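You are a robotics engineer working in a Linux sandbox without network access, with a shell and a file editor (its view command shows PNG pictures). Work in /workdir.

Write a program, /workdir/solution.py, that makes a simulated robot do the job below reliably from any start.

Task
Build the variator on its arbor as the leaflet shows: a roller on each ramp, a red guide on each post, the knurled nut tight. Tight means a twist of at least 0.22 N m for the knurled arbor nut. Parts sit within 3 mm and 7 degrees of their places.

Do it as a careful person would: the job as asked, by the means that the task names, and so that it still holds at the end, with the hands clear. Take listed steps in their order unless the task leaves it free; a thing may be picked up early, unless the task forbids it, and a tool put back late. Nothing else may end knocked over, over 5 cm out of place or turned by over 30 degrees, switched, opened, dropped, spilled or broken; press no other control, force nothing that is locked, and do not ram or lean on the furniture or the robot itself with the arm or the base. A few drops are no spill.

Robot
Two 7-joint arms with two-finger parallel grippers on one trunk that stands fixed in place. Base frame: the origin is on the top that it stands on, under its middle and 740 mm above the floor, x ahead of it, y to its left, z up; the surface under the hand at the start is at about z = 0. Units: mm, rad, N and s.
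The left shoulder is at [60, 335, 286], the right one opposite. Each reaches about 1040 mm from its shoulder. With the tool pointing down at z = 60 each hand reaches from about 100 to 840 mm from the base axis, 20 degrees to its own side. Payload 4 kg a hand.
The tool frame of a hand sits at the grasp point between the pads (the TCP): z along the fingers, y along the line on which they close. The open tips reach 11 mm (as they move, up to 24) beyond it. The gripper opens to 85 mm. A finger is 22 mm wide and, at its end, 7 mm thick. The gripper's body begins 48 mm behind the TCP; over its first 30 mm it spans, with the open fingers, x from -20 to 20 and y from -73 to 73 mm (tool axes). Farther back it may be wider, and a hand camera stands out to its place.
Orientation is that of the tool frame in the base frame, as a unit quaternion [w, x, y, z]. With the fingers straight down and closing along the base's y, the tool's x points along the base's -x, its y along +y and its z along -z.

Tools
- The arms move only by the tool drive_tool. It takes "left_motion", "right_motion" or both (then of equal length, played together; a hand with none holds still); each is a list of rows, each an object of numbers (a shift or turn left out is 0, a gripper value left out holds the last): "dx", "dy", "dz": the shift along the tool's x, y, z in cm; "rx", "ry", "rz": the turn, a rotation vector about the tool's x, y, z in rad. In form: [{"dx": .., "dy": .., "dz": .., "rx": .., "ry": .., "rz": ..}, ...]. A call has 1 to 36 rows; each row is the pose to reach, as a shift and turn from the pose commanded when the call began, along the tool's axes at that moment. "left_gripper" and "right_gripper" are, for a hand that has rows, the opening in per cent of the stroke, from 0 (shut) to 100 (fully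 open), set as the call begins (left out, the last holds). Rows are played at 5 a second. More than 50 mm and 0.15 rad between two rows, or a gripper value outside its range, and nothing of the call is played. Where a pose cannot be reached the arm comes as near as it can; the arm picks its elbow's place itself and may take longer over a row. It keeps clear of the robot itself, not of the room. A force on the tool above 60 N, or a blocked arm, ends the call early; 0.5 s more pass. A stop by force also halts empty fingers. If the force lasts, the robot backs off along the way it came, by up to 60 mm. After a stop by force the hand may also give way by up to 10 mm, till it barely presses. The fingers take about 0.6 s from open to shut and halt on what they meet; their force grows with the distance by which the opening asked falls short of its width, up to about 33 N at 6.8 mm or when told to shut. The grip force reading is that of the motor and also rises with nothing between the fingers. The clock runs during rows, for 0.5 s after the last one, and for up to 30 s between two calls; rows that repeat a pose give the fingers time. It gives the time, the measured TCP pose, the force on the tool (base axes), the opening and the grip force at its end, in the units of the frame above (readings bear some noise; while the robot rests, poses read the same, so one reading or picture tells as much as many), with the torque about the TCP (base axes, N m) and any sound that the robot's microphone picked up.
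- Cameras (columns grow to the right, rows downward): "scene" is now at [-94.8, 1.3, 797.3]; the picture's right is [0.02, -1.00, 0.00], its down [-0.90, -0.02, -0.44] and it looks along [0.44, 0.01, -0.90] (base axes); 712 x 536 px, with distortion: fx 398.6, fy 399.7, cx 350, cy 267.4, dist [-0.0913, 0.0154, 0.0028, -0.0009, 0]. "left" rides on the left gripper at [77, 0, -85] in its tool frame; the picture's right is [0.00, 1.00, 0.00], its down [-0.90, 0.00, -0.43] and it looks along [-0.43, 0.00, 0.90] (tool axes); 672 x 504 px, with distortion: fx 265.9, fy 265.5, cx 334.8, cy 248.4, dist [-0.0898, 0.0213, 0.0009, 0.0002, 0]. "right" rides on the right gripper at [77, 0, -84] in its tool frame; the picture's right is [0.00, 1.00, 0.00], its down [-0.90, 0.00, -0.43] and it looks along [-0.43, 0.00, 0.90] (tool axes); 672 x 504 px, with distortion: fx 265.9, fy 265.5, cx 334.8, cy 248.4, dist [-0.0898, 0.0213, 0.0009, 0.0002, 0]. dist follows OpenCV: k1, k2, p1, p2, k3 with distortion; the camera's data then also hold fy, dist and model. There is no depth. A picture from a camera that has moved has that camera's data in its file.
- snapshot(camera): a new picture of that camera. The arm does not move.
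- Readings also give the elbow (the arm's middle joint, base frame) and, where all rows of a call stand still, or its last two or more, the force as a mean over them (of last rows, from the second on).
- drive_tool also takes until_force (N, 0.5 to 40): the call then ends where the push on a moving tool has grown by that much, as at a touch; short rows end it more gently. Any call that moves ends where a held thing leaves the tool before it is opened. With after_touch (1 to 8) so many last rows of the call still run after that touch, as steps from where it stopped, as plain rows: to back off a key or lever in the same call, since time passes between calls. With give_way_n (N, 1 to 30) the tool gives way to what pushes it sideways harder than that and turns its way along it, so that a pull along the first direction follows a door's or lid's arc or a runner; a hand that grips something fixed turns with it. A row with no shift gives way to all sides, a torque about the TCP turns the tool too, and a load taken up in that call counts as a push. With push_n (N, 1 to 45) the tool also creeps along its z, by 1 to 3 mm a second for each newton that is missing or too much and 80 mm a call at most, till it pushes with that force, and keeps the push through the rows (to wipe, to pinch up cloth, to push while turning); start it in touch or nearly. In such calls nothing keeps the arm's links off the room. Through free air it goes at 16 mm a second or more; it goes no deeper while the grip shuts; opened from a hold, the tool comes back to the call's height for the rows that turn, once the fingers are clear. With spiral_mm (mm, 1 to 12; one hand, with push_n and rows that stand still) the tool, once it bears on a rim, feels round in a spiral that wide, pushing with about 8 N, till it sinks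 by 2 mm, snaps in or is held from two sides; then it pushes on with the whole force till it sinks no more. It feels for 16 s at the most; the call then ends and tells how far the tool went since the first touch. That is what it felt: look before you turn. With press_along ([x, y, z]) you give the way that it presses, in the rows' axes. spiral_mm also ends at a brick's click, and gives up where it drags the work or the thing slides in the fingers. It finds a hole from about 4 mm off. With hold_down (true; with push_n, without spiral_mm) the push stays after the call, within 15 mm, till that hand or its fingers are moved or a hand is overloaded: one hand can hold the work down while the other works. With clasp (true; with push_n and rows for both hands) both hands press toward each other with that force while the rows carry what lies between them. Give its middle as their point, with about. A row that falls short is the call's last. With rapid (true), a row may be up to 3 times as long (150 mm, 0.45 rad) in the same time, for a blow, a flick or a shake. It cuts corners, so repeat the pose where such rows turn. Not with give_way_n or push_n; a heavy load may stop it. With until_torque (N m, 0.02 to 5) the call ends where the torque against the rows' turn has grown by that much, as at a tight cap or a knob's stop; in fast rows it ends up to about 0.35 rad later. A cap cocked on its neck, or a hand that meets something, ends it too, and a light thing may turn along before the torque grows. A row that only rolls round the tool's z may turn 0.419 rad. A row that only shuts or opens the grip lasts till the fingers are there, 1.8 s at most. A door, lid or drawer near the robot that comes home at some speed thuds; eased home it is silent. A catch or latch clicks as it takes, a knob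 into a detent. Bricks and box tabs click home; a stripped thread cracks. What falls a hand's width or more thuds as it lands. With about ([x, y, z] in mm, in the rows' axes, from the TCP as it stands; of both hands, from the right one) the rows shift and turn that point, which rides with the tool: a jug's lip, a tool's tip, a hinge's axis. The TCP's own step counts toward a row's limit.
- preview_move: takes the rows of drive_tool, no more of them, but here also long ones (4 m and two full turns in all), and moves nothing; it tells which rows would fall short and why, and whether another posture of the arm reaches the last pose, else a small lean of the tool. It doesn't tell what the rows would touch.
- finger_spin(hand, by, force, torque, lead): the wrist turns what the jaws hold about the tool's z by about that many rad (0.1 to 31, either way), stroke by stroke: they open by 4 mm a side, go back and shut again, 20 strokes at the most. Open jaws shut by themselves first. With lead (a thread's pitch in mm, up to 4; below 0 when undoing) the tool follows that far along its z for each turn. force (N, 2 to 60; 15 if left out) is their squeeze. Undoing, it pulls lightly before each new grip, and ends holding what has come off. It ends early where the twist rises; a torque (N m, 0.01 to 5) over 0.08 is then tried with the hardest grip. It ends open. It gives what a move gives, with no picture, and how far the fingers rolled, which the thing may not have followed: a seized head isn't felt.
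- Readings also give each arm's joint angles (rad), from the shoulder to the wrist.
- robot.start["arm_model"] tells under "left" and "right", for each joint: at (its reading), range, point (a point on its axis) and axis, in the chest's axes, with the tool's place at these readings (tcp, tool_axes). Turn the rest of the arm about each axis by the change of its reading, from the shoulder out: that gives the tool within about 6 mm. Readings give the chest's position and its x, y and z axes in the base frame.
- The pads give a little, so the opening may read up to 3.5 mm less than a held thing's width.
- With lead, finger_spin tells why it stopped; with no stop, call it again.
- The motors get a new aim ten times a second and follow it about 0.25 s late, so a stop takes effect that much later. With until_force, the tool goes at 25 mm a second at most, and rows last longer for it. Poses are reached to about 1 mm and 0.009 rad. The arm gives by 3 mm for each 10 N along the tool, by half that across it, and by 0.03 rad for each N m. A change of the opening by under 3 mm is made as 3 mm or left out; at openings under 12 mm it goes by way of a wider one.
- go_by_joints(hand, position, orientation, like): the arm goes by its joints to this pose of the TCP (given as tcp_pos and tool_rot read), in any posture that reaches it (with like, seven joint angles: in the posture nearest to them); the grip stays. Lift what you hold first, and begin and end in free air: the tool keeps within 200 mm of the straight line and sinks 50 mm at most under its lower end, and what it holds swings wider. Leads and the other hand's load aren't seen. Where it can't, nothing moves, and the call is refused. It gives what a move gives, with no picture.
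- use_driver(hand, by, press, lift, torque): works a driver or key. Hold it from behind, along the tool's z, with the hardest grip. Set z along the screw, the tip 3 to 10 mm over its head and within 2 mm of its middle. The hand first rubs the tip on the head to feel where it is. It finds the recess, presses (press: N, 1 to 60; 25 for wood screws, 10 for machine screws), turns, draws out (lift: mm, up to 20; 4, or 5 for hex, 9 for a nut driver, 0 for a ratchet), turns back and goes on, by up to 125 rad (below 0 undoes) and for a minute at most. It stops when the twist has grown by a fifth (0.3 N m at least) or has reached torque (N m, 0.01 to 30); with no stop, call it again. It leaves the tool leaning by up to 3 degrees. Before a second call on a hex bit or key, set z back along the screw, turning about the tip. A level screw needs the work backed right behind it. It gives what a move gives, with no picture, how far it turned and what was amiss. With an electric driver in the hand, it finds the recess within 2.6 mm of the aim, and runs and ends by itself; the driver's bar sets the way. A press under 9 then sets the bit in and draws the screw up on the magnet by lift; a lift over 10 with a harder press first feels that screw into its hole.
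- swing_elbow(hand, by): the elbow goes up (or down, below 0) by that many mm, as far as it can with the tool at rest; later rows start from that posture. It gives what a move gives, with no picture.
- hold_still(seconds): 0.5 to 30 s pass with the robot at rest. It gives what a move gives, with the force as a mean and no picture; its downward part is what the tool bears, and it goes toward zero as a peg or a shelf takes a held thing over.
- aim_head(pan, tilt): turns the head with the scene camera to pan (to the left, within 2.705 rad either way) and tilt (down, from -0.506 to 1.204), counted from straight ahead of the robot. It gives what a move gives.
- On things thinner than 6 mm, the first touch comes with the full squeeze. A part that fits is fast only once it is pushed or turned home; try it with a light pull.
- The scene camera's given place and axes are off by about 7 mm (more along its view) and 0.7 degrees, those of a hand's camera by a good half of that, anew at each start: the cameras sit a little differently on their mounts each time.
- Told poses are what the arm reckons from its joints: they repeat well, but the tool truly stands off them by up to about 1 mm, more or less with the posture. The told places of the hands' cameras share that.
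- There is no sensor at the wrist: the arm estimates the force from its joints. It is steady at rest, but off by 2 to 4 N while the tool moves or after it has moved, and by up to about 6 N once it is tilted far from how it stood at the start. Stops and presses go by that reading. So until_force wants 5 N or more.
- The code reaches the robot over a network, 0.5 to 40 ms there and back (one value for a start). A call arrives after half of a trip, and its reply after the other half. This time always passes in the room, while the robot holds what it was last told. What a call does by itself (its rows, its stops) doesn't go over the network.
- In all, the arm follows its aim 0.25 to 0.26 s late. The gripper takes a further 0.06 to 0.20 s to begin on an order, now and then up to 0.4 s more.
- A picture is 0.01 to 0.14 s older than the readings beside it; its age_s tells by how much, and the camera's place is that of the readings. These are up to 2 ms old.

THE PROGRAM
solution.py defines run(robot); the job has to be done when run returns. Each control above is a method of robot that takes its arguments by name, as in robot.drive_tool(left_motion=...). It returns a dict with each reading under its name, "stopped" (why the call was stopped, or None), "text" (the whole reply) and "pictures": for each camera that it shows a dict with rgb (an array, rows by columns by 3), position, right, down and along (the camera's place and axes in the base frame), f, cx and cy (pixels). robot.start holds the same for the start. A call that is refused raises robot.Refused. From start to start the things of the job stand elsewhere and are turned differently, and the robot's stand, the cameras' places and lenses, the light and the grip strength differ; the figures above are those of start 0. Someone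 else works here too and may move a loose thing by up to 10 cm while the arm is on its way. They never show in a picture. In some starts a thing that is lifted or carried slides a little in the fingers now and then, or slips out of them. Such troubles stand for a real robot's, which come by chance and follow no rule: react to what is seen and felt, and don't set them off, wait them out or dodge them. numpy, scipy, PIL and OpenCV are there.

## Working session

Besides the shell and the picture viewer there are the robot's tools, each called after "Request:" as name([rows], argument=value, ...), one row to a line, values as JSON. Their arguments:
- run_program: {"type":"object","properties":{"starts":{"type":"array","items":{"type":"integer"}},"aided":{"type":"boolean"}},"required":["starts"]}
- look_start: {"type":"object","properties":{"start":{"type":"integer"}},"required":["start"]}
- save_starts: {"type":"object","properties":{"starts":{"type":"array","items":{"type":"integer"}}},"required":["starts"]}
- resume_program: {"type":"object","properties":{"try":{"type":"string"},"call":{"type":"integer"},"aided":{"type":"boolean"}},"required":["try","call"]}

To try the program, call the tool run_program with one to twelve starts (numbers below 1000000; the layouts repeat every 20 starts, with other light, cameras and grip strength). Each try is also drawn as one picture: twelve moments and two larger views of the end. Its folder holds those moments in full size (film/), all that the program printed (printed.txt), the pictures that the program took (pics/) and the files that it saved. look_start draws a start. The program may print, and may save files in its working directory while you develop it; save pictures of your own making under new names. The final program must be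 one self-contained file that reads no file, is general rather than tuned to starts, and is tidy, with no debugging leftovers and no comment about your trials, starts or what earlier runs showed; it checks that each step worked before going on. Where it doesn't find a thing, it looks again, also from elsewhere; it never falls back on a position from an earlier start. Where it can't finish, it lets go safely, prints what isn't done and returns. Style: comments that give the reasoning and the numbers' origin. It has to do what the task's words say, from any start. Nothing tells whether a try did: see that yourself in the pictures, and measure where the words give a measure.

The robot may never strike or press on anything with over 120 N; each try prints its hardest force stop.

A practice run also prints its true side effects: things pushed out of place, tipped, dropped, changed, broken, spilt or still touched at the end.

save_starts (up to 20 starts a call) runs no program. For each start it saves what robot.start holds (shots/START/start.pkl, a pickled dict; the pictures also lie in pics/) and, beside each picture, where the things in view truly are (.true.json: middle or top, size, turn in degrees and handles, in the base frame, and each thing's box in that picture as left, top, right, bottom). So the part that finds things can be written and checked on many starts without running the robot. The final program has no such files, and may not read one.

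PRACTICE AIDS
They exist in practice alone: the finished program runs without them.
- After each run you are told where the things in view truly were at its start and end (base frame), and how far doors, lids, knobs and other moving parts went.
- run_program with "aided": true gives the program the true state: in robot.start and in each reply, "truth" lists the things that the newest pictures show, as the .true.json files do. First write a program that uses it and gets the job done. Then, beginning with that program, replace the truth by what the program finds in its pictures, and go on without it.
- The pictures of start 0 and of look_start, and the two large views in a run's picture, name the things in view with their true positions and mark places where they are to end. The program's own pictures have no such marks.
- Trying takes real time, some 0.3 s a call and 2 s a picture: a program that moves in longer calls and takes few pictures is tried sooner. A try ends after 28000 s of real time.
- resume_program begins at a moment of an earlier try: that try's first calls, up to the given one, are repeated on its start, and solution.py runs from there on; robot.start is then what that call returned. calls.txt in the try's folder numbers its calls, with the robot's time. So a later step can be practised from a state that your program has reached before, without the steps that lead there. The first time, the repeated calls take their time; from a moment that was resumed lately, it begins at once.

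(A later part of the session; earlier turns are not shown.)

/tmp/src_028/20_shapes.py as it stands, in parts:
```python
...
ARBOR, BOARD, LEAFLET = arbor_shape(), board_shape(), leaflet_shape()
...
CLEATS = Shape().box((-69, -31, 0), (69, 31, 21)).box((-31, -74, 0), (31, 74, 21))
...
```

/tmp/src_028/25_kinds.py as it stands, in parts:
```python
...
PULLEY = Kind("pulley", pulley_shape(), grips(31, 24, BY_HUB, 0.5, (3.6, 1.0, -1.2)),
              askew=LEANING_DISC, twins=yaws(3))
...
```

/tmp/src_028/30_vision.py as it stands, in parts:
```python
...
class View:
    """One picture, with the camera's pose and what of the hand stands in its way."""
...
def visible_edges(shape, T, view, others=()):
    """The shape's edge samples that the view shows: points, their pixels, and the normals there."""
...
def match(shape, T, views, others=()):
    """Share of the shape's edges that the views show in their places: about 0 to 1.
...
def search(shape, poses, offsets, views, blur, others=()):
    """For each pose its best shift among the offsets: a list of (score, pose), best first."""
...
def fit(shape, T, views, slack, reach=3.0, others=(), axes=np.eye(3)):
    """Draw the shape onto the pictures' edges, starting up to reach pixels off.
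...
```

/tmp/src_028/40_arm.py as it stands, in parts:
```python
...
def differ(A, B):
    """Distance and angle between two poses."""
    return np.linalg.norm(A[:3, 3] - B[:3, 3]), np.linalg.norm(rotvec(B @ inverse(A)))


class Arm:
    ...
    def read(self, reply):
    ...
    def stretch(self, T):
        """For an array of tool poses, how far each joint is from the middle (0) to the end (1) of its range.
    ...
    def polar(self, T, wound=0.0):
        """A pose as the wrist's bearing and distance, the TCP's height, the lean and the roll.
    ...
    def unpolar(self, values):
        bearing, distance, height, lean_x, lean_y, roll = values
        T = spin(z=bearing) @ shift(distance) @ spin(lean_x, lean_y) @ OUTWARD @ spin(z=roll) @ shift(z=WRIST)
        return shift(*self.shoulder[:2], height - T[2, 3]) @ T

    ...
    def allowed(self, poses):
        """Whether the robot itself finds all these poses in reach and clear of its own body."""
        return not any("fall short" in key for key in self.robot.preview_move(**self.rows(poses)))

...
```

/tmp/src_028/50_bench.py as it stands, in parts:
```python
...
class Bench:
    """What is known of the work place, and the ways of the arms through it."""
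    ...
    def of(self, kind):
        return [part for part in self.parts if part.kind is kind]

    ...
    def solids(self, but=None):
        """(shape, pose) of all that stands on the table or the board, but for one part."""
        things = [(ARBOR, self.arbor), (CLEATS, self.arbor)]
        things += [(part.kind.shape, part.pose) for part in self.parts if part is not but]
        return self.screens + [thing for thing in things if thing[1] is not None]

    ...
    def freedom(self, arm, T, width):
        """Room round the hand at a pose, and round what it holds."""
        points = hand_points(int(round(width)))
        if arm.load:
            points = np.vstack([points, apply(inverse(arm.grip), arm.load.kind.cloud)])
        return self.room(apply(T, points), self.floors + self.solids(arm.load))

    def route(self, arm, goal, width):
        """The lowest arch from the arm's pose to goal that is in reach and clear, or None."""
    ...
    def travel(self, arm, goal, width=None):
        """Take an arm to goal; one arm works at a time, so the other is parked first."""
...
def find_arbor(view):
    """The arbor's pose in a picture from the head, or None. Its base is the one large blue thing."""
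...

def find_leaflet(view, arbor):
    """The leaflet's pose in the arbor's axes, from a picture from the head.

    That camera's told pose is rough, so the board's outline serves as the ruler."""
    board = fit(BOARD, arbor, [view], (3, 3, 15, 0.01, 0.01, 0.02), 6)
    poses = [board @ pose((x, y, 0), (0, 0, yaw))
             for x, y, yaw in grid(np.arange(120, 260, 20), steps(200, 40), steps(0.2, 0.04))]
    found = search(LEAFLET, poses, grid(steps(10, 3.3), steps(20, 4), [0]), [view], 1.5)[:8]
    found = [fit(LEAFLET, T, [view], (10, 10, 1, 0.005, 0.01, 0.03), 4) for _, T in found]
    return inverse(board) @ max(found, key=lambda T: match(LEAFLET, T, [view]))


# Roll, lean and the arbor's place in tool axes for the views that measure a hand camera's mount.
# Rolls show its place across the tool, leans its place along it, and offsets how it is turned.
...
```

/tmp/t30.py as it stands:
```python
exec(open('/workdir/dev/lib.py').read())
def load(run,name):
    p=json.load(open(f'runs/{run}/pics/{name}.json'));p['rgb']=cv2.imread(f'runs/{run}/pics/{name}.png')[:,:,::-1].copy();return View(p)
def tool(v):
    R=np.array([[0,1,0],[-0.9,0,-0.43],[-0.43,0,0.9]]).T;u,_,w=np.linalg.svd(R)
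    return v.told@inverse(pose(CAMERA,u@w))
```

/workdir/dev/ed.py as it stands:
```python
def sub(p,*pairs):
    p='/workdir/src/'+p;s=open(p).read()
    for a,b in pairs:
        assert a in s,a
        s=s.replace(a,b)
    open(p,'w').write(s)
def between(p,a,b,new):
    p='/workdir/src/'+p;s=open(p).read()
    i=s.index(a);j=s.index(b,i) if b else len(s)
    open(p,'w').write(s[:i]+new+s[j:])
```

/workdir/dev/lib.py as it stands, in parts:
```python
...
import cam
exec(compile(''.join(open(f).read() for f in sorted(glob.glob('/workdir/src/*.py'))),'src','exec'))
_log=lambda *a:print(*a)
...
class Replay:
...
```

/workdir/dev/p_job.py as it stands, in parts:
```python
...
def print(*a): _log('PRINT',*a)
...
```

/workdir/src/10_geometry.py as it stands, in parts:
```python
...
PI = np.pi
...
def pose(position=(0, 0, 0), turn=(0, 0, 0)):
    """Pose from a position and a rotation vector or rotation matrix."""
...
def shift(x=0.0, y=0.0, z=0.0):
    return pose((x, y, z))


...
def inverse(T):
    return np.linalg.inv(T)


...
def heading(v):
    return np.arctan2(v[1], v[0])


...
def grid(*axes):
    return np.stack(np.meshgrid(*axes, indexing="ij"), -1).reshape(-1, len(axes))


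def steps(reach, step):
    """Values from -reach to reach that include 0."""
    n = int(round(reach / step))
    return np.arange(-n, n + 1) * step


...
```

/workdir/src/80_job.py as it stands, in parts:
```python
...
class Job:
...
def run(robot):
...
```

View /workdir/pics/a.png

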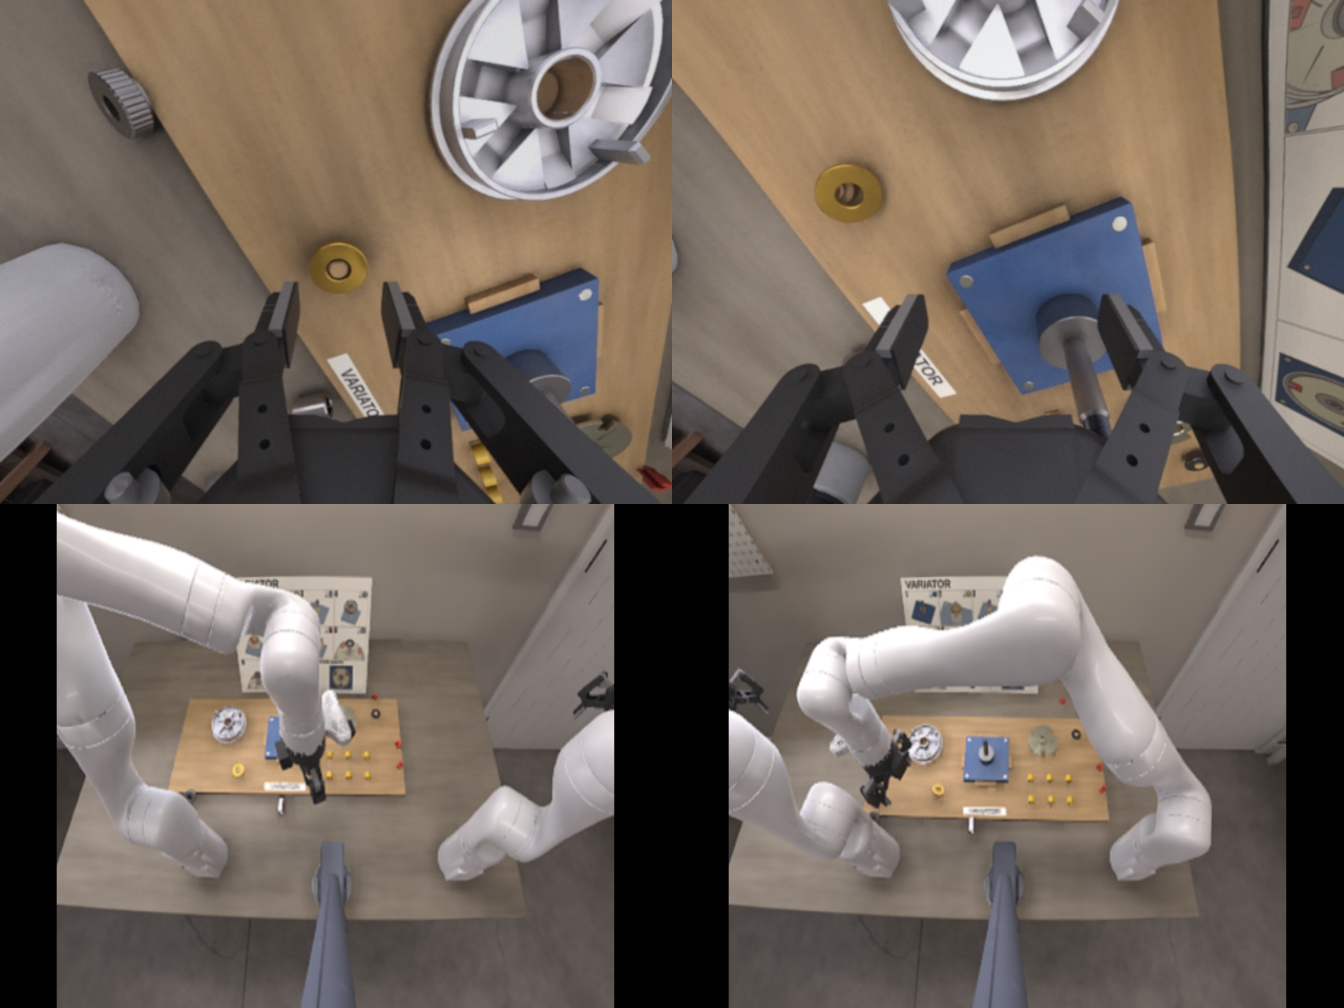

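```bash
cd /workdir; cat > /tmp/t32.py <<'EOF'
exec(open('/tmp/t30.py').read())
import types
st=pickle.load(open('shots/2/start.pkl','rb'))
R=types.SimpleNamespace(start=st,preview_move=lambda **k:{})
b=Bench(R);b.arbor=b.board=pose((360,140,0));b.leaflet=pose((537,101,0))
P=b.of(PULLEY)[0];P.pose=pose((395,330,13))
arm=b.arms[1];A=tool(load('029_start202','134_right'));B=tool(load('029_start202','137_right'))
arm.aim=arm.tcp=A;arm.wound=arm.polar(A)[5]
print(b.freedom(arm,A,85),b.freedom(arm,B,85))
path=b.route(arm,B,85)
for s in np.linspace(0,1,21): print('%.2f'%s,path(s)[:3,3],'%.1f'%b.freedom(arm,path(s),85))
EOF
python /tmp/t32.py
```

```text
14.577976008057426 13.109341857709294
0.00 [341.04 192.45  79.31] 14.6
0.05 [329.87 172.59  79.31] -3.2
0.10 [318.22 153.21  79.29] -6.2
0.15 [306.64 135.    79.27] 0.4
0.20 [295.59 118.57  79.24] 18.2
0.25 [285.46 104.4   79.2 ] 30.0
0.30 [276.5   92.86  79.16] 30.0
0.35 [268.9   84.18  79.11] 30.0
0.40 [262.72  78.47  79.06] 30.0
0.45 [257.96  75.7   79.01] 30.0
0.50 [254.55  75.74  78.95] 30.0
0.55 [252.39  78.36  78.9 ] 30.0
0.60 [251.35  83.29  78.84] 30.0
0.65 [251.27  90.18  78.79] 30.0
0.70 [252.05  98.69  78.74] 30.0
0.75 [253.58 108.5   78.7 ] 30.0
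0.80 [255.79 119.3   78.66] 30.0
0.85 [258.65 130.85  78.63] 25.6
0.90 [262.2  142.97  78.61] 17.0
0.95 [266.49 155.56  78.59] 12.6
1.00 [271.62 168.55  78.59] 13.1
```

```bash
cd /workdir; ls runs | grep -E "^02[3-9]" | tr '\n' ' '; cat dev/rec.py dev/p_job.py | head -120; diff /tmp/src_025/50_bench.py src/50_bench.py
```

```text
023_start10 023_start12 023_start13 023_start15 023_start17 023_start19 023_start4 023_start5 023_start6 023_start7 024_start100 024_start101 024_start102 024_start103 024_start108 024_start109 024_start111 024_start112 024_start114 024_start116 024_start118 024_start7 025_start100 025_start101 025_start104 025_start105 025_start109 025_start110 025_start112 025_start114 025_start116 025_start118 026_start118 027_start120 027_start121 027_start123 027_start125 027_start126 027_start128 027_start131 027_start133 027_start135 027_start137 028_start126 029_start200 029_start201 029_start202 029_start203 029_start204 029_start205 029_start206 029_start207 029_start208 029_start209 # ---- development only: records every call for replay
import pickle as _pk, time as _tm, traceback as _tb
np.set_printoptions(precision=2,suppress=True,linewidth=200)
class _Rec:
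    def __init__(s,robot):
        s._r=robot; s.start=robot.start; s.Refused=robot.Refused; s.f=open('rec.pkl','wb'); s.n=0; s.last=robot.start; s.truth={}
        s._put('start',{},robot.start)
    def _put(s,name,kw,r):
        r=dict(r)
        if r.get('pictures'):
            r['pictures']={c:{**p,'rgb':cv2.imencode('.png',np.ascontiguousarray(p['rgb']),[cv2.IMWRITE_PNG_COMPRESSION,1])[1]} for c,p in r['pictures'].items()}
        _pk.dump((name,kw,r),s.f); s.f.flush()
    def __getattr__(s,name):
        def call(**kw):
            try: r=getattr(s._r,name)(**kw)
            except s.Refused as e:
                s._put(name,kw,{'refused':str(e)}); s.n+=1; _log('REFUSED',name,str(e)[:200]); raise
            s._put(name,kw,r); s.n+=1
            if 'time_s' in r: s.last=r
            if r.get('truth'): s.truth['all']=r['truth']
            if r.get('stopped'): _log('   stop:',name,str(r['stopped'])[:160])
            return r
        return call
_lf=None; _R=None; _print=print
def _log(*a):
    global _lf
    if _lf is None: _lf=open('log.txt','w')
    _print(f'[{_R.n if _R else 0} {_R.last["time_s"] if _R else 0:.0f}s]',*a,file=_lf,flush=True)
def _nut(arm):
    y=[x['yaw'] for x in _R.truth.get('all',[]) if x['name'].split()[-1]=='nut']
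    _log('      nut',y,arm.moment[2],arm.width)
_run=run; _RESUME=None
def print(*a): _log('PRINT',*a)
def _near(kind,T):
    L=_R.truth.get('all') or []
    key={'roller':'weight'}.get(kind.name,kind.name.split()[-1]); c=apply(T,kind.middle)
    L=[x for x in L if key==x['name'].split()[-1]]
    if not L: return None,c
    return min(L,key=lambda x:np.linalg.norm(c-x['centre'])),c
def _truth(kind,T,axes=np.eye(3)):
    x,c=_near(kind,T)
    return f"true-est {(np.array(x['centre'])-c)@axes} tilt {x['tilt']} yaw {x['yaw']}" if x else ''
def _held(arm):
    T=arm.tcp@inverse(arm.grip);t=_truth(arm.load.kind,T,arm.tcp[:3,:3])
    if t: _log('     held',t,'est tilt %.0f'%np.degrees(slant(T[:3,2])))
def _found(part):
    _log('FOUND',part.kind.name,part.pose[:3,3],'tilt %.0f yaw %.1f'%(np.degrees(slant(part.pose[:3,2])),np.degrees(heading(part.pose[:3,0]))),'m %.2f'%getattr(part,'match',0),_truth(part.kind,part.pose))
def _checkpoint(job):
    b=job.bench
    st=dict(n=_R.n,arbor=b.arbor,board=b.board,leaflet=b.leaflet,fix=[a.fix for a in b.arms],active=b.active and b.active.name,
            parts=[(p.pose,p.fitted,p.staged) for p in b.parts],spots=job.spots,start={k:_R.start[k] for k in('arm_model','chest position')})
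    with open('states.pkl','ab') as f: _pk.dump(st,f)
    _log('CHECKPOINT',sum(p.fitted for p in b.parts),'missing',[p.kind.name for p in b.parts if p.pose is None],'cpu %.0f'%_tm.process_time())
def _restore(job):
    if not _RESUME: return False
    st,b=_RESUME,job.bench
    b.arbor,b.board,b.leaflet,job.spots=st['arbor'],st['board'],st['leaflet'],st['spots']
    for a,f in zip(b.arms,st['fix']):
        a.fix=f
        if a.name==st['active']: b.active=a
    for p,(T,f,n) in zip(b.parts,st['parts']): p.pose,p.fitted,p.staged=T,f,n
    return True
def run(robot):
    global _R
    if _RESUME: robot.start={**_RESUME['start'],**robot.hold_still(seconds=0.5)}
    robot=_R=_Rec(robot); t=_tm.time()
    try: _run(robot)
    except Exception:
        _log(_tb.format_exc()); _print(_tb.format_exc()[-200:])
    _print('calls',_R.n,'real %.0f s cpu %.0f s'%(_tm.time()-t,_tm.process_time()))
def _after(job): pass
def _stop(job): return False
_gb=Job.get_bearings
Job.get_bearings=lambda self: _restore(self) or _gb(self)
12c12
<         self.poked = 0          # times that it was dragged for want of room
---
>         self.shoved = []        # the ways it was pushed for want of room
33c33
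<         return [(TABLE, np.eye(4))] + [(BOARD, self.board)] * (self.board is not None)
---
>         return [(TABLE, np.eye(4))] + [(BOARD, self.board), (BASE, self.arbor)] * (self.board is not None)
51c51
<         for (low, high, _), T in ((BOARD.boxes[0], self.board), (ARBOR.boxes[0], self.arbor)):
---
>         for (low, high, _), T in ((BOARD.boxes[0], self.board), (BASE.boxes[0], self.arbor)):
```

```bash
cd /workdir; cat > /tmp/harvest.py <<'EOF'
import sys
lib=open('/workdir/dev/lib.py').read().replace('/workdir/src/*.py','/tmp/src_025/*.py')
exec(lib)
_truth=lambda *a:'';_held=_found=_nut=_after=lambda *a:None;_restore=lambda j:False
_checkpoint=lambda j:None
_log=lambda *a:None
OUT=[];M=[]
_route=Bench.route
def route(self,arm,goal,width):
    path=_route(self,arm,goal,width)
    OUT.append(dict(n=R.n,arbor=self.arbor,board=self.board,leaflet=self.leaflet,parts=[p.pose for p in self.parts],arm=arm.name,aim=arm.aim,wound=arm.wound,
        load=self.parts.index(arm.load) if arm.load else None,grip=arm.grip,goal=goal,width=width,path=None if path is None else [path(s) for s in np.linspace(0,1,161)]))
    return path
Bench.route=route
_ca=Job.check_arbor
def ca(self,arm,view):
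    _ca(self,arm,view);b=self.bench
    res=[]
    for shape,T in [(ARBOR,b.arbor)]+[(p.kind.shape,p.pose) for p in b.of(PULLEY) if p.fitted]:
        others=[t for t in b.solids() if t[0] not in (shape,CLEATS)]
        wrong=[match(shape,shift(x,y)@T,[view],[(s,shift(x,y)@S) for s,S in others]) for x,y in ((15,0),(0,-15),(-30,30),(60,60),(-50,-60))]
        res.append((match(shape,T,[view],others),len(visible_edges(shape,T,view,others)[0]),max(wrong)))
    M.append((R.n,arm.load.kind.name,res))
Job.check_arbor=ca
R=Replay('runs/'+sys.argv[1])
try: run(R)
except End: pass
print(sys.argv[1],'end at',R.n,len(R.R),len(OUT))
pickle.dump((OUT,M,{k:R.start[k] for k in R.start if k!='pictures'}),open(f'/tmp/h_{sys.argv[1]}.pkl','wb'))
EOF
(for r in 100 101 104 105 109; do OMP_NUM_THREADS=1 python /tmp/harvest.py 025_start$r | tail -1; done > /tmp/h1.txt 2>&1 &) ; for r in 110 112 114; do OMP_NUM_THREADS=1 python /tmp/harvest.py 025_start$r | tail -1; done; cat /tmp/h1.txt
```

```text
025_start110 end at 749 750 173
025_start112 end at 901 902 208
025_start114 end at 786 787 197
025_start100 end at 692 693 160
025_start101 end at 839 840 190
025_start104 end at 737 738 170
025_start105 end at 700 701 163
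```

```bash
cd /workdir; (OMP_NUM_THREADS=1 python /tmp/harvest.py 025_start116 | tail -1) ; cat /tmp/h1.txt; python - <<'EOF'
import pickle,glob,collections,numpy as np
D=collections.defaultdict(list)
for f in sorted(glob.glob('/tmp/h_025*.pkl')):
    OUT,M,_=pickle.load(open(f,'rb'))
    for n,k,res in M:
        D[k].append(res)
for k,L in D.items():
    for j,name in enumerate(('arbor','pulley')):
        a=np.array([r[j] for r in L if len(r)>j])
        if len(a): print(k,name,len(a),'match min %.2f med %.2f'%(a[:,0].min(),np.median(a[:,0])),'n min %d'%a[:,1].min(),'wrong max %.2f med %.2f'%(a[:,2].max(),np.median(a[:,2])))
EOF
```

```text
025_start116 end at 709 710 163
025_start100 end at 692 693 160
025_start101 end at 839 840 190
025_start104 end at 737 738 170
025_start105 end at 700 701 163
025_start109 end at 833 834 181
spacer arbor 9 match min 0.72 med 0.75 n min 351 wrong max 0.16 med 0.14
drive boss arbor 9 match min 0.71 med 0.78 n min 349 wrong max 0.27 med 0.16
pulley arbor 9 match min 0.71 med 0.74 n min 143 wrong max 0.26 med 0.12
roller arbor 66 match min 0.66 med 0.74 n min 148 wrong max 0.29 med 0.19
roller pulley 66 match min 0.66 med 0.78 n min 399 wrong max 0.18 med 0.11
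ramp plate arbor 9 match min 0.72 med 0.77 n min 190 wrong max 0.28 med 0.25
ramp plate pulley 9 match min 0.65 med 0.75 n min 316 wrong max 0.26 med 0.21
guide arbor 29 match min 0.70 med 0.75 n min 188 wrong max 0.25 med 0.14
guide pulley 29 match min 0.58 med 0.69 n min 356 wrong max 0.17 med 0.11
washer arbor 9 match min 0.73 med 0.76 n min 195 wrong max 0.27 med 0.12
washer pulley 9 match min 0.67 med 0.72 n min 343 wrong max 0.21 med 0.19
nut arbor 9 match min 0.66 med 0.77 n min 188 wrong max 0.30 med 0.26
nut pulley 9 match min 0.71 med 0.73 n min 344 wrong max 0.19 med 0.12
```

```bash
cd /workdir; cat > /tmp/t33.py <<'EOF'
exec(open('/workdir/dev/lib.py').read())
import types,time
def problems(files):
    for f in files:
        OUT,M,st=pickle.load(open(f,'rb'))
        R=types.SimpleNamespace(start=st,preview_move=lambda **k:{})
        b=Bench(R)
        for o in OUT:
            b.arbor,b.board,b.leaflet=o['arbor'],o['board'],o['leaflet']
            for p,T in zip(b.parts,o['parts']): p.pose=T
            arm=[a for a in b.arms if a.name==o['arm']][0]
            arm.aim=arm.tcp=o['aim'];arm.wound=o['wound'];arm.load=None if o['load'] is None else b.parts[o['load']];arm.grip=o['grip']
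            yield f[-7:-4],b,arm,o
EOF
cat > /tmp/t34.py <<'EOF'
exec(open('/tmp/t33.py').read())
files=sorted(glob.glob('/tmp/h_025*.pkl'))[int(sys.argv[1])::2]
n=0
for f,b,arm,o in problems(files):
    if o['path'] is None: print(f,o['n'],'NONE');continue
    r=np.array([b.freedom(arm,T,o['width']) for T in o['path'][::2]]);n+=1
    if r.min()<min(r[0],r[-1],18)-2.5: print(f,o['n'],'ends %.1f %.1f min %.1f at %.2f'%(r[0],r[-1],r.min(),r.argmin()/80),arm.load and arm.load.kind.name)
print(n)
EOF
(OMP_NUM_THREADS=1 python /tmp/t34.py 0 > /tmp/o0.txt &) ; OMP_NUM_THREADS=1 python /tmp/t34.py 1; sleep 45; cat /tmp/o0.txt
```

```text
101 644 NONE
101 655 NONE
101 677 NONE
101 688 NONE
101 711 NONE
101 722 NONE
110 302 ends 30.0 30.0 min 15.3 at 0.69 None
110 575 ends 30.0 27.1 min 14.4 at 0.47 None
717
109 361 ends 29.7 20.5 min 14.0 at 0.94 roller
109 670 NONE
112 317 ends 21.7 30.0 min 14.8 at 0.68 None
112 545 NONE
112 676 NONE
879
```

```bash
cd /workdir; python - <<'EOF'
exec(open('/workdir/dev/ed.py').read())
between('50_bench.py',"    def route(self, arm, goal, width):","    def travel(",'''    def passable(self, arm, poses, width):
        """Whether the hand keeps clear all along a close row of poses.

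        The arm lags and cuts corners, so it keeps 18 mm off things. Near the ends it has to do with less."""
        ends = np.maximum([self.freedom(arm, T, width) for T in poses[[0, -1]]], 1)
        ways = np.linalg.norm(poses[:, None, :3, 3] - poses[[0, -1], :3, 3], axis=2)
        needs = np.minimum((0.8 * ends + 0.15 * ways).min(1), 18)
        tested, room = poses[0], ends[0]
        for T, need in zip(poses, needs):
            # The next test is due once the hand's corners, some 120 mm out, have used up half of their room.
            if np.dot(differ(tested, T), (1, 120)) > room / 2:
                tested, room = T, self.freedom(arm, T, width)
                if room < need:
                    return False
        return True

    def route(self, arm, goal, width):
        """The lowest arch from the arm's pose to goal that is in reach and clear, or None."""
        a, b = arm.posture, arm.polar(goal)
        # An arm that stands beyond a limit may go on from there, and a wound wrist may unwind.
        limits = np.maximum(arm.stretch(arm.aim[None]), 1) + 0.05
        limits[3] += abs(a[5]) > 2.4
        # An arch may also draw the wrist toward 450 mm from the foot, away from the leaflet and the trunk.
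        for rise, draw in sorted(grid([0, 25, 60, 110, 170], [0, 0.5, 1]), key=lambda arch: arch @ (1, 45)):
            def path(s):
                values = a + (b - a) * s * s * (3 - 2 * s)
                values[1:3] += np.sin(PI * s) * np.array([draw * (450 - values[1]), rise])
                return arm.unpolar(values)
            poses = np.array([path(s) for s in np.linspace(0, 1, 101)])
            if (arm.stretch(poses) < limits).all() and self.passable(arm, poses, width) and arm.allowed(poses[5::5]):
                return path
        return None

''')
EOF
cat > /tmp/t35.py <<'EOF'
exec(open('/tmp/t33.py').read())
files=sorted(glob.glob('/tmp/h_025*.pkl'))[int(sys.argv[1])::2]
n=0;ch=0;tt=0
for f,b,arm,o in problems(files):
    t=time.process_time();path=b.route(arm,o['goal'],o['width']);tt+=time.process_time()-t;n+=1
    if (path is None)!=(o['path'] is None): print(f,o['n'],'NONE now' if path is None else 'found now');continue
    if path is None: continue
    d=path(0.5)[:3,3]-o['path'][80][:3,3]
    if np.abs(d).max()>1:
        r=np.array([b.freedom(arm,path(s),o['width']) for s in np.linspace(0,1,81)]);ch+=1
        print(f,o['n'],'changed',d,'ends %.1f %.1f min %.1f'%(r[0],r[-1],r.min()))
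print(n,ch,tt/n)
EOF
(OMP_NUM_THREADS=1 python /tmp/t35.py 0 > /tmp/o0.txt &) ; OMP_NUM_THREADS=1 python /tmp/t35.py 1; sleep 45; cat /tmp/o0.txt; python /tmp/t32.py
```

```text
101 109 changed [ 0.  0. 35.] ends 30.0 13.1 min 13.1
101 153 changed [27.69 36.41  0.  ] ends 30.0 16.5 min 15.6
101 372 changed [11.81 17.86  0.  ] ends 17.4 30.0 min 17.4
101 384 changed [33.36 40.38  0.  ] ends 14.7 28.6 min 14.7
101 410 changed [2.74 4.03 0.  ] ends 29.7 21.0 min 19.3
101 422 changed [  0.   0. -25.] ends 18.0 30.0 min 17.9
101 425 changed [22.31 26.81  0.  ] ends 30.0 17.7 min 17.6
101 644 found now
101 655 found now
101 677 found now
101 688 found now
101 711 found now
101 722 found now
105 109 changed [ 0.  0. 35.] ends 30.0 13.1 min 13.1
105 153 changed [28.   36.99  0.  ] ends 30.0 16.5 min 15.6
105 214 changed [-2.46 -3.07 25.  ] ends 29.9 21.1 min 21.1
105 366 changed [11.55 17.45  0.  ] ends 17.6 30.0 min 17.6
105 389 changed [2.61 3.85 0.  ] ends 29.6 20.8 min 19.2
105 401 changed [  0.   0. -25.] ends 17.8 30.0 min 17.8
105 404 changed [22.32 26.9   0.  ] ends 30.0 17.6 min 17.6
110 109 changed [ 0.  0. 35.] ends 16.8 13.1 min 13.1
110 153 changed [27.92 36.83  0.  ] ends 30.0 16.5 min 15.6
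110 302 changed [ 0.  0. 35.] ends 30.0 30.0 min 30.0
110 366 changed [11.34 17.04  0.  ] ends 17.5 30.0 min 17.5
110 389 changed [2.71 3.98 0.  ] ends 30.0 20.8 min 19.1
110 407 changed [  0.   0. -25.] ends 17.7 30.0 min 17.7
110 410 changed [22.56 27.03  0.  ] ends 30.0 17.8 min 17.5
110 494 changed [-55.95  43.83   0.  ] ends 29.3 25.0 min 25.0
110 575 changed [ 0.  0. 25.] ends 30.0 27.1 min 27.1
114 111 changed [ 0.  0. 35.] ends 30.0 13.1 min 13.1
114 301 changed [-26.32  25.43  25.  ] ends 30.0 20.6 min 20.6
114 348 changed [-47.06  34.79   0.  ] ends 17.6 30.0 min 17.6
114 351 changed [-51.77  27.13   0.  ] ends 30.0 17.6 min 17.6
114 383 changed [  0.   0. -25.] ends 17.5 30.0 min 17.5
114 386 changed [-55.86  37.01  25.  ] ends 30.0 18.3 min 18.3
114 389 changed [-23.87  26.19  25.  ] ends 18.3 30.0 min 18.3
114 418 changed [  0.   0. -25.] ends 17.8 30.0 min 17.8
114 421 changed [-58.45  34.61  25.  ] ends 30.0 18.9 min 18.9
114 424 changed [ 56.37 -36.53   0.  ] ends 19.0 18.2 min 18.2
114 441 changed [-7.95  6.39 35.  ] ends 30.0 13.1 min 13.1
114 564 changed [-3.26  2.9   0.  ] ends 30.0 30.0 min 19.5
114 751 changed [16.4  30.54 25.  ] ends 10.6 13.0 min 10.6
723 36 0.05713559237759332
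100 100 changed [ 0.  0. 35.] ends 30.0 30.0 min 30.0
100 109 changed [ 0.  0. 35.] ends 30.0 13.1 min 13.1
100 153 changed [27.92 36.87  0.  ] ends 30.0 16.5 min 15.6
100 337 changed [12.48 12.13  0.  ] ends 29.9 21.6 min 21.2
100 384 changed [11.76 17.69  0.  ] ends 17.5 30.0 min 17.5
100 407 changed [2.56 3.76 0.  ] ends 30.0 20.5 min 19.1
100 419 changed [  0.   0. -25.] ends 17.7 30.0 min 17.7
100 422 changed [22.35 26.82  0.  ] ends 30.0 17.8 min 17.6
104 109 changed [ 0.  0. 35.] ends 30.0 13.1 min 13.1
104 181 changed [27.63 36.43  0.  ] ends 30.0 16.5 min 15.6
104 406 changed [11.2  16.81  0.  ] ends 17.6 30.0 min 17.6
104 429 changed [2.71 3.98 0.  ] ends 30.0 21.6 min 19.6
104 441 changed [  0.   0. -25.] ends 17.9 30.0 min 17.8
104 444 changed [22.49 27.16  0.  ] ends 30.0 17.6 min 17.6
109 109 changed [ 0.  0. 35.] ends 30.0 13.1 min 13.1
109 169 changed [  0.   0. -25.] ends 16.4 30.0 min 14.7
109 326 changed [ 3.31 -4.98  0.  ] ends 29.3 21.0 min 21.0
109 338 changed [-42.84  46.79   0.  ] ends 17.7 30.0 min 17.6
109 361 changed [-24.26  34.65  25.  ] ends 29.7 20.5 min 18.9
109 616 changed [-2.71  2.64  0.  ] ends 30.0 30.0 min 19.3
112 92 changed [ 49.35 -33.93 -25.  ] ends 14.3 30.0 min 13.8
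112 109 changed [ 0.  0. 35.] ends 30.0 13.1 min 13.1
112 159 changed [  0.   0. -25.] ends 30.0 16.5 min 15.6
112 235 changed [  0.   0. -25.] ends 17.5 30.0 min 17.5
112 270 changed [  0.   0. -25.] ends 17.7 30.0 min 17.7
112 273 changed [-32.56  38.62   0.  ] ends 30.0 17.6 min 17.6
112 276 changed [-10.06  19.88  25.  ] ends 17.5 30.0 min 17.5
112 311 changed [  0.   0. -25.] ends 17.6 30.0 min 17.6
112 317 changed [ 0.  0. 35.] ends 21.7 30.0 min 21.7
112 467 changed [ 0.  0. 35.] ends 30.0 13.1 min 13.1
112 689 changed [-1.22 -0.27  0.  ] ends 29.9 25.0 min 19.7
112 859 NONE now
116 109 changed [ 0.  0. 35.] ends 30.0 13.1 min 13.1
116 217 changed [ 0.  0. 25.] ends 29.9 21.1 min 21.1
116 235 changed [  0.   0. -25.] ends 17.7 30.0 min 17.7
116 270 changed [  0.   0. -25.] ends 17.5 30.0 min 17.5
116 273 changed [  0.   0. -25.] ends 30.0 17.7 min 17.6
116 305 changed [  0.   0. -25.] ends 17.5 30.0 min 17.5
116 375 changed [  0.   0. -25.] ends 17.7 30.0 min 17.7
116 378 changed [-26.46  23.06  25.  ] ends 30.0 19.2 min 19.2
116 547 changed [ 2.98 -3.48  0.  ] ends 30.0 30.0 min 19.4
882 40 0.05825096485941054
14.577976008057426 13.109341857709294
0.00 [341.04 192.45  79.31] 14.6
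0.05 [340.52 192.31  96.52] 16.7
0.10 [339.01 191.9  113.29] 21.3
0.15 [336.64 191.25 129.21] 21.4
0.20 [333.52 190.37 143.89] 26.8
0.25 [329.76 189.29 156.98] 30.0
0.30 [325.49 188.02 168.15] 30.0
0.35 [320.81 186.59 177.12] 30.0
0.40 [315.85 185.02 183.67] 30.0
0.45 [310.71 183.33 187.65] 30.0
0.50 [305.5  181.57 188.95] 30.0
0.55 [300.32 179.76 187.54] 30.0
0.60 [295.29 177.93 183.46] 30.0
0.65 [290.5  176.14 176.8 ] 30.0
0.70 [286.04 174.43 167.74] 30.0
0.75 [282.02 172.84 156.48] 30.0
0.80 [278.52 171.43 143.32] 30.0
0.85 [275.64 170.24 128.57] 30.0
0.90 [273.47 169.34 112.6 ] 26.9
0.95 [272.1  168.76  95.8 ] 15.3
1.00 [271.62 168.55  78.59] 13.1
```

```bash
cd /workdir; cat > /tmp/t36.py <<'EOF'
exec(open('/tmp/t33.py').read())
for f,b,arm,o in problems(['/tmp/h_025_start112.pkl']):
    if o['n']==859:
        print(arm.aim,o['goal'],arm.load and arm.load.kind.name)
        P=np.array(o['path']);print(np.array([b.freedom(arm,T,o['width']) for T in P[::4]]));print(arm.stretch(P[::8]));print(P[::16,:3,3])
EOF
python /tmp/t36.py; grep -n "^\[8[45]" runs/025_start112/log.txt | cut -c1-200
```

```text
[[ -0.92   0.39   0.   199.87]
 [  0.39   0.92   0.   209.57]
 [ -0.     0.    -1.    84.62]
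 [  0.     0.     0.     1.  ]] [[ -0.2    0.98   0.   198.77]
 [  0.98   0.2    0.   270.09]
 [  0.     0.    -1.    70.04]
 [  0.     0.     0.     1.  ]] None
[27.63 30.   30.   30.   30.   30.   30.   30.   30.   30.   30.   30.   30.   30.   30.   30.   30.   30.   30.   30.   30.   30.   30.   30.   30.   30.   30.   30.   30.   30.   30.   30.   30.
 30.   24.3  19.3  16.73 16.95 19.9  25.14 30.  ]
[[0.34 0.27 0.2  0.14 0.08 0.02 0.02 0.07 0.1  0.12 0.13 0.12 0.1  0.06 0.   0.07 0.15 0.25 0.35 0.47 0.58]
 [0.14 0.19 0.23 0.26 0.3  0.33 0.36 0.38 0.4  0.41 0.42 0.42 0.41 0.39 0.36 0.33 0.28 0.23 0.16 0.09 0.01]
 [0.   0.   0.   0.   0.   0.   0.   0.   0.   0.   0.   0.   0.   0.   0.   0.   0.   0.   0.   0.   0.  ]
 [0.58 0.58 0.57 0.56 0.54 0.52 0.49 0.47 0.44 0.41 0.38 0.35 0.32 0.29 0.26 0.24 0.22 0.2  0.19 0.18 0.18]
 [0.81 0.81 0.81 0.81 0.81 0.81 0.82 0.82 0.82 0.82 0.82 0.82 0.82 0.82 0.83 0.83 0.83 0.83 0.83 0.83 0.83]
 [0.   0.   0.   0.   0.   0.   0.   0.   0.   0.   0.   0.   0.   0.   0.   0.   0.   0.   0.   0.   0.  ]]
[[199.87 209.57  84.62]
 [191.46 178.69  84.21]
 [183.36 151.33  83.1 ]
 [176.08 128.59  81.47]
 [170.4  112.83  79.49]
 [167.16 107.14  77.33]
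 [167.1  114.43  75.17]
 [170.61 136.34  73.19]
 [177.58 172.3   71.55]
 [187.35 218.93  70.45]
 [198.77 270.09  70.04]]
386:[842 990s]   load 0.42 [-0.1   0.43  0.35] [-0.07  2.75  0.28] w 33.6
387:[842 990s]      held true-est [0.94 1.15 0.67] tilt 1 yaw -13.0 est tilt 0
388:[842 990s]   put stage [198.   270.    20.25] rise 0.75 lean 0.55
389:[844 993s]   pause [-0.01  0.27  4.71]
390:[845 994s]   down False [ 0.19 -0.33 -0.89] [0.4 0.9 1.2]
391:[858 1007s] FOUND nut [198.77 270.09  19.5 ] tilt 0 yaw -93.2 m 0.60 true-est [ 0.23 -1.09  0.5 ] tilt 0 yaw -12.0
392:[858 1007s]   plan right cost 0.8 span 34 seat rise 0.0 lean 0.00 [-0.    0.   18.54]
```

```bash
cd /workdir; cat > /tmp/t37.py <<'EOF'
exec(open('/tmp/t30.py').read())
for run in sorted(glob.glob('runs/029_*'))+sorted(glob.glob('runs/025_*')):
    r=run[5:];n=[f for f in sorted(glob.glob(run+'/pics/*_scene.json')) if '000_' not in f][0].split('/')[-1][:-5]
    v=load(r,n);A=find_arbor(v)
    p=json.load(open(f'{run}/pics/{n}.json'));p['rgb']=cv2.imread(sorted(glob.glob(run+'/film/11*'))[0])[:,:,::-1].copy()
    if p['rgb'].shape!=v.rgb.shape: print('shape',p['rgb'].shape);continue
    w=View(p);B=find_arbor(w)
    if B is None: print(r,'none');continue
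    a,b=(fit(BOARD,T,[x],(3,3,0,0,0,0.02),6) for T,x in((A,v),(B,w)))
    print(r,'%.2f %.2f'%(match(ARBOR,A,[v]),match(ARBOR,B,[w])),(B-A)[:2,3],'%.1f'%np.degrees(heading((B@inverse(A))[:3,0])),'board',(b-a)[:2,3],'%.1f'%np.degrees(heading((b@inverse(a))[:3,0])))
EOF
python /tmp/t37.py
```

```text
shape (400, 640, 3)
shape (400, 640, 3)
shape (400, 640, 3)
shape (400, 640, 3)
shape (400, 640, 3)
shape (400, 640, 3)
shape (400, 640, 3)
shape (400, 640, 3)
shape (400, 640, 3)
shape (400, 640, 3)
shape (400, 640, 3)
shape (400, 640, 3)
shape (400, 640, 3)
shape (400, 640, 3)
shape (400, 640, 3)
shape (400, 640, 3)
shape (400, 640, 3)
shape (400, 640, 3)
shape (400, 640, 3)
shape (400, 640, 3)
```

```bash
cd /workdir; python - <<'EOF'
s=open('/tmp/t37.py').read()
s=s.replace("    if p['rgb'].shape!=v.rgb.shape: print('shape',p['rgb'].shape);continue\n","""    H,W=v.rgb.shape[:2];w_=int(round(W*400/H));x0=(640-w_)//2;p['rgb']=cv2.resize(p['rgb'][:,x0:x0+w_],(W,H),interpolation=cv2.INTER_CUBIC)
""")
open('/tmp/t37.py','w').write(s)
EOF
python /tmp/t37.py
```

```text
029_start200 none
029_start201 none
029_start202 0.78 0.81 [-61.31 -84.1 ] -0.5 board [-60.9  -83.93] -0.7
029_start203 none
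029_start204 none
029_start205 none
029_start206 none
029_start207 none
029_start208 none
029_start209 none
025_start100 none
025_start101 none
025_start104 none
025_start105 none
025_start109 none
025_start110 none
025_start112 none
025_start114 none
025_start116 none
025_start118 none
```

```bash
cd /workdir; python - <<'EOF'
exec(open('/workdir/dev/ed.py').read())
between('50_bench.py',"def find_leaflet(view, arbor):","# Roll, lean and the arbor's place",'''def find_outline(shape, view, frame, places, slack):
    """A large flat thing's pose in a picture from the head, near one of the (x, y, yaw) places in a frame."""
    poses = [frame @ pose((x, y, 0), (0, 0, yaw)) for x, y, yaw in places]
    found = search(shape, poses, grid(steps(10, 3.3), steps(20, 4), [0]), [view], 1.5)[:8]
    found = [fit(shape, T, [view], slack, 4, axes=frame[:3, :3]) for _, T in found]
    return inverse(frame) @ max(found, key=lambda T: match(shape, T, [view]))


def find_leaflet(view, board):
    """The leaflet's pose in the board's axes. It stands somewhere behind the board."""
    places = grid(np.arange(120, 260, 20), steps(200, 40), steps(0.2, 0.04))
    return find_outline(LEAFLET, view, board, places, (10, 10, 1, 0.005, 0.01, 0.03))


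def find_board(view, board):
    """How the board has been shifted and turned, in its own axes, since the head's camera showed it so."""
    places = grid(steps(120, 20), steps(120, 40), steps(0.2, 0.04))
    return find_outline(BOARD, view, board, places, (5, 5, 0, 0, 0, 0.02))


''')
s=open('/tmp/t37.py').read()
i=s.index("    w=View(p)")
s=s[:i]+"""    w=View(p);board=fit(BOARD,A,[v],(3,3,15,0.01,0.01,0.02),6);t=time.process_time();M=find_board(w,board);L=find_leaflet(v,board)
    print(r,'%.2f %.2f'%(match(BOARD,board,[v]),match(BOARD,board@M,[w])),M[:3,3],'%.2f'%np.degrees(heading(M[:3,0])),'%.1fs'%(time.process_time()-t),'leaflet',L[:3,3],'%.1f'%np.degrees(heading(L[:3,0])))
"""
open('/tmp/t37.py','w').write('import time\n'+s)
EOF
python /tmp/t37.py; grep -h "left fix" runs/025_*/log.txt | sed 's/.*arbor/arbor/'
```

```text
029_start200 0.88 0.89 [0.04 0.25 0.01] 0.00 0.7s leaflet [155.38 -24.89  -0.33] 2.2
029_start201 0.85 0.89 [0.07 0.21 0.01] 0.01 0.7s leaflet [160.41   8.56   0.12] 1.6
029_start202 0.78 0.81 [-60.9  -84.62   0.01] -0.47 0.7s leaflet [159.55 -38.03  -0.38] -0.3
029_start203 0.86 0.89 [0.03 0.03 0.  ] -0.01 0.7s leaflet [156.27  40.55  -0.53] 1.3
029_start204 0.85 0.88 [0.45 0.03 0.  ] 0.01 0.7s leaflet [153.95 -68.74  -0.07] -1.0
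029_start205 0.87 0.88 [ 0.    0.06 -0.01] -0.02 0.8s leaflet [165.28  31.75  -0.46] -0.9
029_start206 0.81 0.87 [-1.38  0.07 -0.22] -0.04 0.8s leaflet [143.39  -1.49  -2.53] -0.3
029_start207 0.85 0.89 [-0.1   0.11 -0.01] 0.01 0.8s leaflet [158.41  29.2   -0.16] -1.8
029_start208 0.85 0.86 [0.3  0.11 0.  ] -0.02 0.8s leaflet [142.63  -0.99  -3.03] -0.4
029_start209 0.82 0.84 [ 0.24  0.05 -0.  ] 0.02 0.8s leaflet [159.62  54.88  -0.16] -0.0
025_start100 0.87 0.89 [ 0.06  0.1  -0.03] -0.00 0.7s leaflet [155.29 -24.62  -0.32] 2.2
025_start101 0.87 0.88 [0.2  0.14 0.03] -0.01 0.7s leaflet [161.51   8.52  -0.5 ] 1.7
025_start104 0.88 0.90 [ 0.04  0.17 -0.  ] 0.02 0.7s leaflet [154.11 -68.68  -0.04] -1.0
025_start105 0.86 0.89 [-0.    0.05  0.03] -0.01 0.7s leaflet [165.76  32.22  -0.54] -0.8
025_start109 0.81 0.81 [ 0.2  -0.07 -0.01] -0.03 0.7s leaflet [158.87  54.66   0.02] -0.1
025_start110 0.86 0.88 [-0.01  0.1   0.  ] 0.04 0.8s leaflet [155.74   4.22  -0.15] 0.6
025_start112 0.82 0.89 [ 0.11  0.06 -0.01] 0.00 0.8s leaflet [149.61  58.54   0.17] -0.0
025_start114 0.81 0.86 [0.07 0.1  0.02] 0.02 0.7s leaflet [156.07  44.02  -0.29] -1.9
025_start116 0.83 0.88 [ 0.25 -0.01  0.02] 0.02 0.7s leaflet [165.96  37.74  -0.14] 0.7
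025_start118 0.86 0.88 [0.03 0.12 0.  ] 0.02 0.8s leaflet [165.04 -42.15  -0.53] -1.1
arbor [359.8  91.2   0. ] 0.021531144285148504 leaflet [515.1   66.61  -0.32] 3.8318601928673113
arbor [359.67  90.66   0.  ] -0.009930177563881646 leaflet [521.16  99.16  -0.48] 2.9426439523036136
arbor [360.1   90.69   0.  ] 0.07121211578851441 leaflet [514.47  22.02  -0.13] -1.6006854993482942
arbor [359.92  90.64   0.  ] -0.12167956978314787 leaflet [525.74 122.63  -0.57] -1.4602331060818583
arbor [309.46  90.66   0.  ] -0.08825713665776083 leaflet [468.37 145.17   0.03] -0.2993699116022352
arbor [361.02  89.31   0.  ] -0.029439023152219492 leaflet [516.77  93.49  -0.15] 0.9283975143579241
arbor [310.08  40.09   0.  ] -0.02522615916527848 leaflet [459.71  98.6    0.17] -0.09885623568593471
arbor [359.96 140.53   0.  ] -0.056072488804242385 leaflet [516.14 184.47  -0.36] -3.357898775560463
arbor [359.74  40.54   0.  ] -0.04267615434623495 leaflet [525.73  78.21  -0.16] 1.1530016166352477
arbor [360.25  90.75   0.  ] -0.05943517219276935 leaflet [525.24  48.51  -0.51] -1.9830833444117644
```

```bash
cd /workdir; cat > /tmp/t38.py <<'EOF'
exec(open('/tmp/t30.py').read())
for run in (sorted(glob.glob('runs/029_*'))+sorted(glob.glob('runs/025_*')))[int(sys.argv[1])::2]:
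    r=run[5:];n=[f for f in sorted(glob.glob(run+'/pics/*_scene.json')) if '000_' not in f][0].split('/')[-1][:-5]
    v=load(r,n);A=find_arbor(v);board=fit(BOARD,A,[v],(3,3,15,0.01,0.01,0.02),6);out=[]
    for f in sorted(glob.glob(run+'/film/*'))[1:]:
        p=json.load(open(f'{run}/pics/{n}.json'));im=cv2.imread(f)[:,:,::-1].copy()
        H,W=v.rgb.shape[:2];w_=int(round(W*400/H));x0=(640-w_)//2;p['rgb']=cv2.resize(im[:,x0:x0+w_],(W,H),interpolation=cv2.INTER_CUBIC)
        w=View(p);M=find_board(w,board)
        out.append('%.2f/%.2f/%.0f'%(match(BOARD,board,[w]),match(BOARD,board@M,[w]),np.linalg.norm(M[:2,3])))
    print(r,*out,flush=True)
EOF
(OMP_NUM_THREADS=1 python /tmp/t38.py 0 > /tmp/o0.txt &) ; OMP_NUM_THREADS=1 python /tmp/t38.py 1; sleep 10; cat /tmp/o0.txt
```

```text
029_start201 0.80/0.81/0 0.80/0.81/2 0.84/0.84/0 0.68/0.68/0 0.82/0.82/0 0.77/0.78/1 0.82/0.82/0 0.56/0.56/1 0.66/0.67/1 0.79/0.79/0 0.89/0.89/0
029_start203 0.83/0.83/1 0.82/0.82/1 0.71/0.71/1 0.75/0.75/1 0.81/0.81/1 0.82/0.82/1 0.76/0.76/1 0.73/0.73/1 0.81/0.81/1 0.80/0.80/1 0.89/0.89/0
029_start205 0.80/0.80/0 0.79/0.79/0 0.82/0.82/0 0.74/0.74/0 0.80/0.80/0 0.78/0.78/0 0.75/0.76/0 0.83/0.83/0 0.83/0.83/0 0.78/0.78/0 0.88/0.88/0
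029_start207 0.77/0.77/0 0.79/0.79/0 0.82/0.83/0 0.76/0.77/0 0.73/0.73/0 0.76/0.76/0 0.66/0.67/0 0.57/0.57/0 0.85/0.85/0 0.77/0.77/0 0.89/0.89/0
029_start209 0.77/0.77/0 0.78/0.78/0 0.81/0.81/0 0.69/0.69/0 0.82/0.82/0 0.76/0.76/0 0.78/0.78/0 0.54/0.54/0 0.75/0.76/0 0.77/0.77/0 0.84/0.84/0
025_start101 0.79/0.79/1 0.79/0.80/1 0.84/0.84/1 0.70/0.70/0 0.81/0.82/1 0.77/0.77/0 0.82/0.82/1 0.62/0.62/1 0.68/0.68/0 0.80/0.80/1 0.88/0.88/0
025_start105 0.81/0.81/0 0.79/0.79/0 0.85/0.85/0 0.83/0.83/0 0.81/0.81/0 0.74/0.74/0 0.82/0.82/0 0.86/0.86/0 0.80/0.80/0 0.80/0.80/0 0.89/0.89/0
025_start110 0.81/0.81/0 0.80/0.80/0 0.85/0.85/0 0.71/0.71/0 0.82/0.82/0 0.79/0.79/0 0.83/0.83/0 0.68/0.68/0 0.85/0.85/0 0.79/0.79/0 0.88/0.88/0
025_start114 0.79/0.79/0 0.78/0.78/0 0.81/0.81/0 0.49/0.50/0 0.81/0.81/0 0.81/0.81/0 0.82/0.81/0 0.63/0.62/0 0.83/0.83/0 0.74/0.74/0 0.86/0.86/0
025_start118 0.78/0.78/0 0.76/0.76/0 0.73/0.73/0 0.75/0.76/0 0.83/0.83/0 0.74/0.74/0 0.76/0.76/0 0.83/0.83/0 0.76/0.76/0 0.83/0.83/0 0.88/0.88/0
029_start200 0.82/0.82/0 0.82/0.82/0 0.87/0.87/0 0.74/0.74/0 0.81/0.81/0 0.73/0.73/0 0.79/0.79/0 0.87/0.87/0 0.87/0.87/0 0.81/0.81/0 0.89/0.89/0
029_start202 0.76/0.76/0 0.67/0.67/1 -0.07/0.40/104 -0.06/0.79/104 -0.06/0.79/104 -0.07/0.76/104 -0.06/0.80/104 -0.07/0.78/104 -0.06/0.78/104 -0.06/0.79/104 -0.04/0.81/104
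029_start204 0.81/0.81/0 0.81/0.81/0 0.85/0.85/0 0.83/0.83/0 0.83/0.83/0 0.75/0.75/0 0.81/0.81/0 0.83/0.83/0 0.86/0.86/0 0.80/0.80/0 0.88/0.88/0
029_start206 0.78/0.78/0 0.76/0.75/0 0.84/0.84/0 0.74/0.74/1 0.74/0.74/0 0.75/0.74/0 0.79/0.79/0 0.79/0.79/0 0.80/0.80/0 0.75/0.75/0 0.87/0.87/1
029_start208 0.78/0.77/0 0.78/0.77/0 0.67/0.66/0 0.72/0.72/1 0.80/0.78/0 0.75/0.74/1 0.73/0.74/3 0.80/0.79/0 0.81/0.81/0 0.74/0.73/0 0.86/0.86/0
025_start100 0.81/0.81/0 0.81/0.81/0 0.86/0.86/0 0.82/0.82/0 0.82/0.82/0 0.76/0.76/0 0.77/0.77/0 0.78/0.78/0 0.58/0.58/0 0.79/0.80/0 0.89/0.89/0
025_start104 0.82/0.83/0 0.82/0.82/0 0.88/0.88/0 0.76/0.76/0 0.83/0.83/0 0.79/0.79/0 0.81/0.81/0 0.39/0.39/0 0.52/0.52/0 0.81/0.81/0 0.90/0.90/0
025_start109 0.76/0.76/0 0.75/0.75/0 0.79/0.79/0 0.80/0.80/0 0.59/0.59/0 0.78/0.78/0 0.76/0.76/0 0.24/0.32/124 0.70/0.70/1 0.67/0.67/1 0.81/0.81/0
025_start112 0.75/0.75/1 0.77/0.77/1 0.80/0.80/1 0.28/0.28/1 0.80/0.80/1 0.76/0.75/1 0.47/0.47/1 0.83/0.83/1 0.86/0.86/1 0.78/0.78/1 0.89/0.89/0
025_start116 0.77/0.77/0 0.77/0.77/1 0.80/0.80/1 0.77/0.77/1 0.75/0.76/0 0.44/0.44/1 0.78/0.78/1 0.22/0.33/91 0.80/0.80/0 0.74/0.73/1 0.88/0.88/0
```

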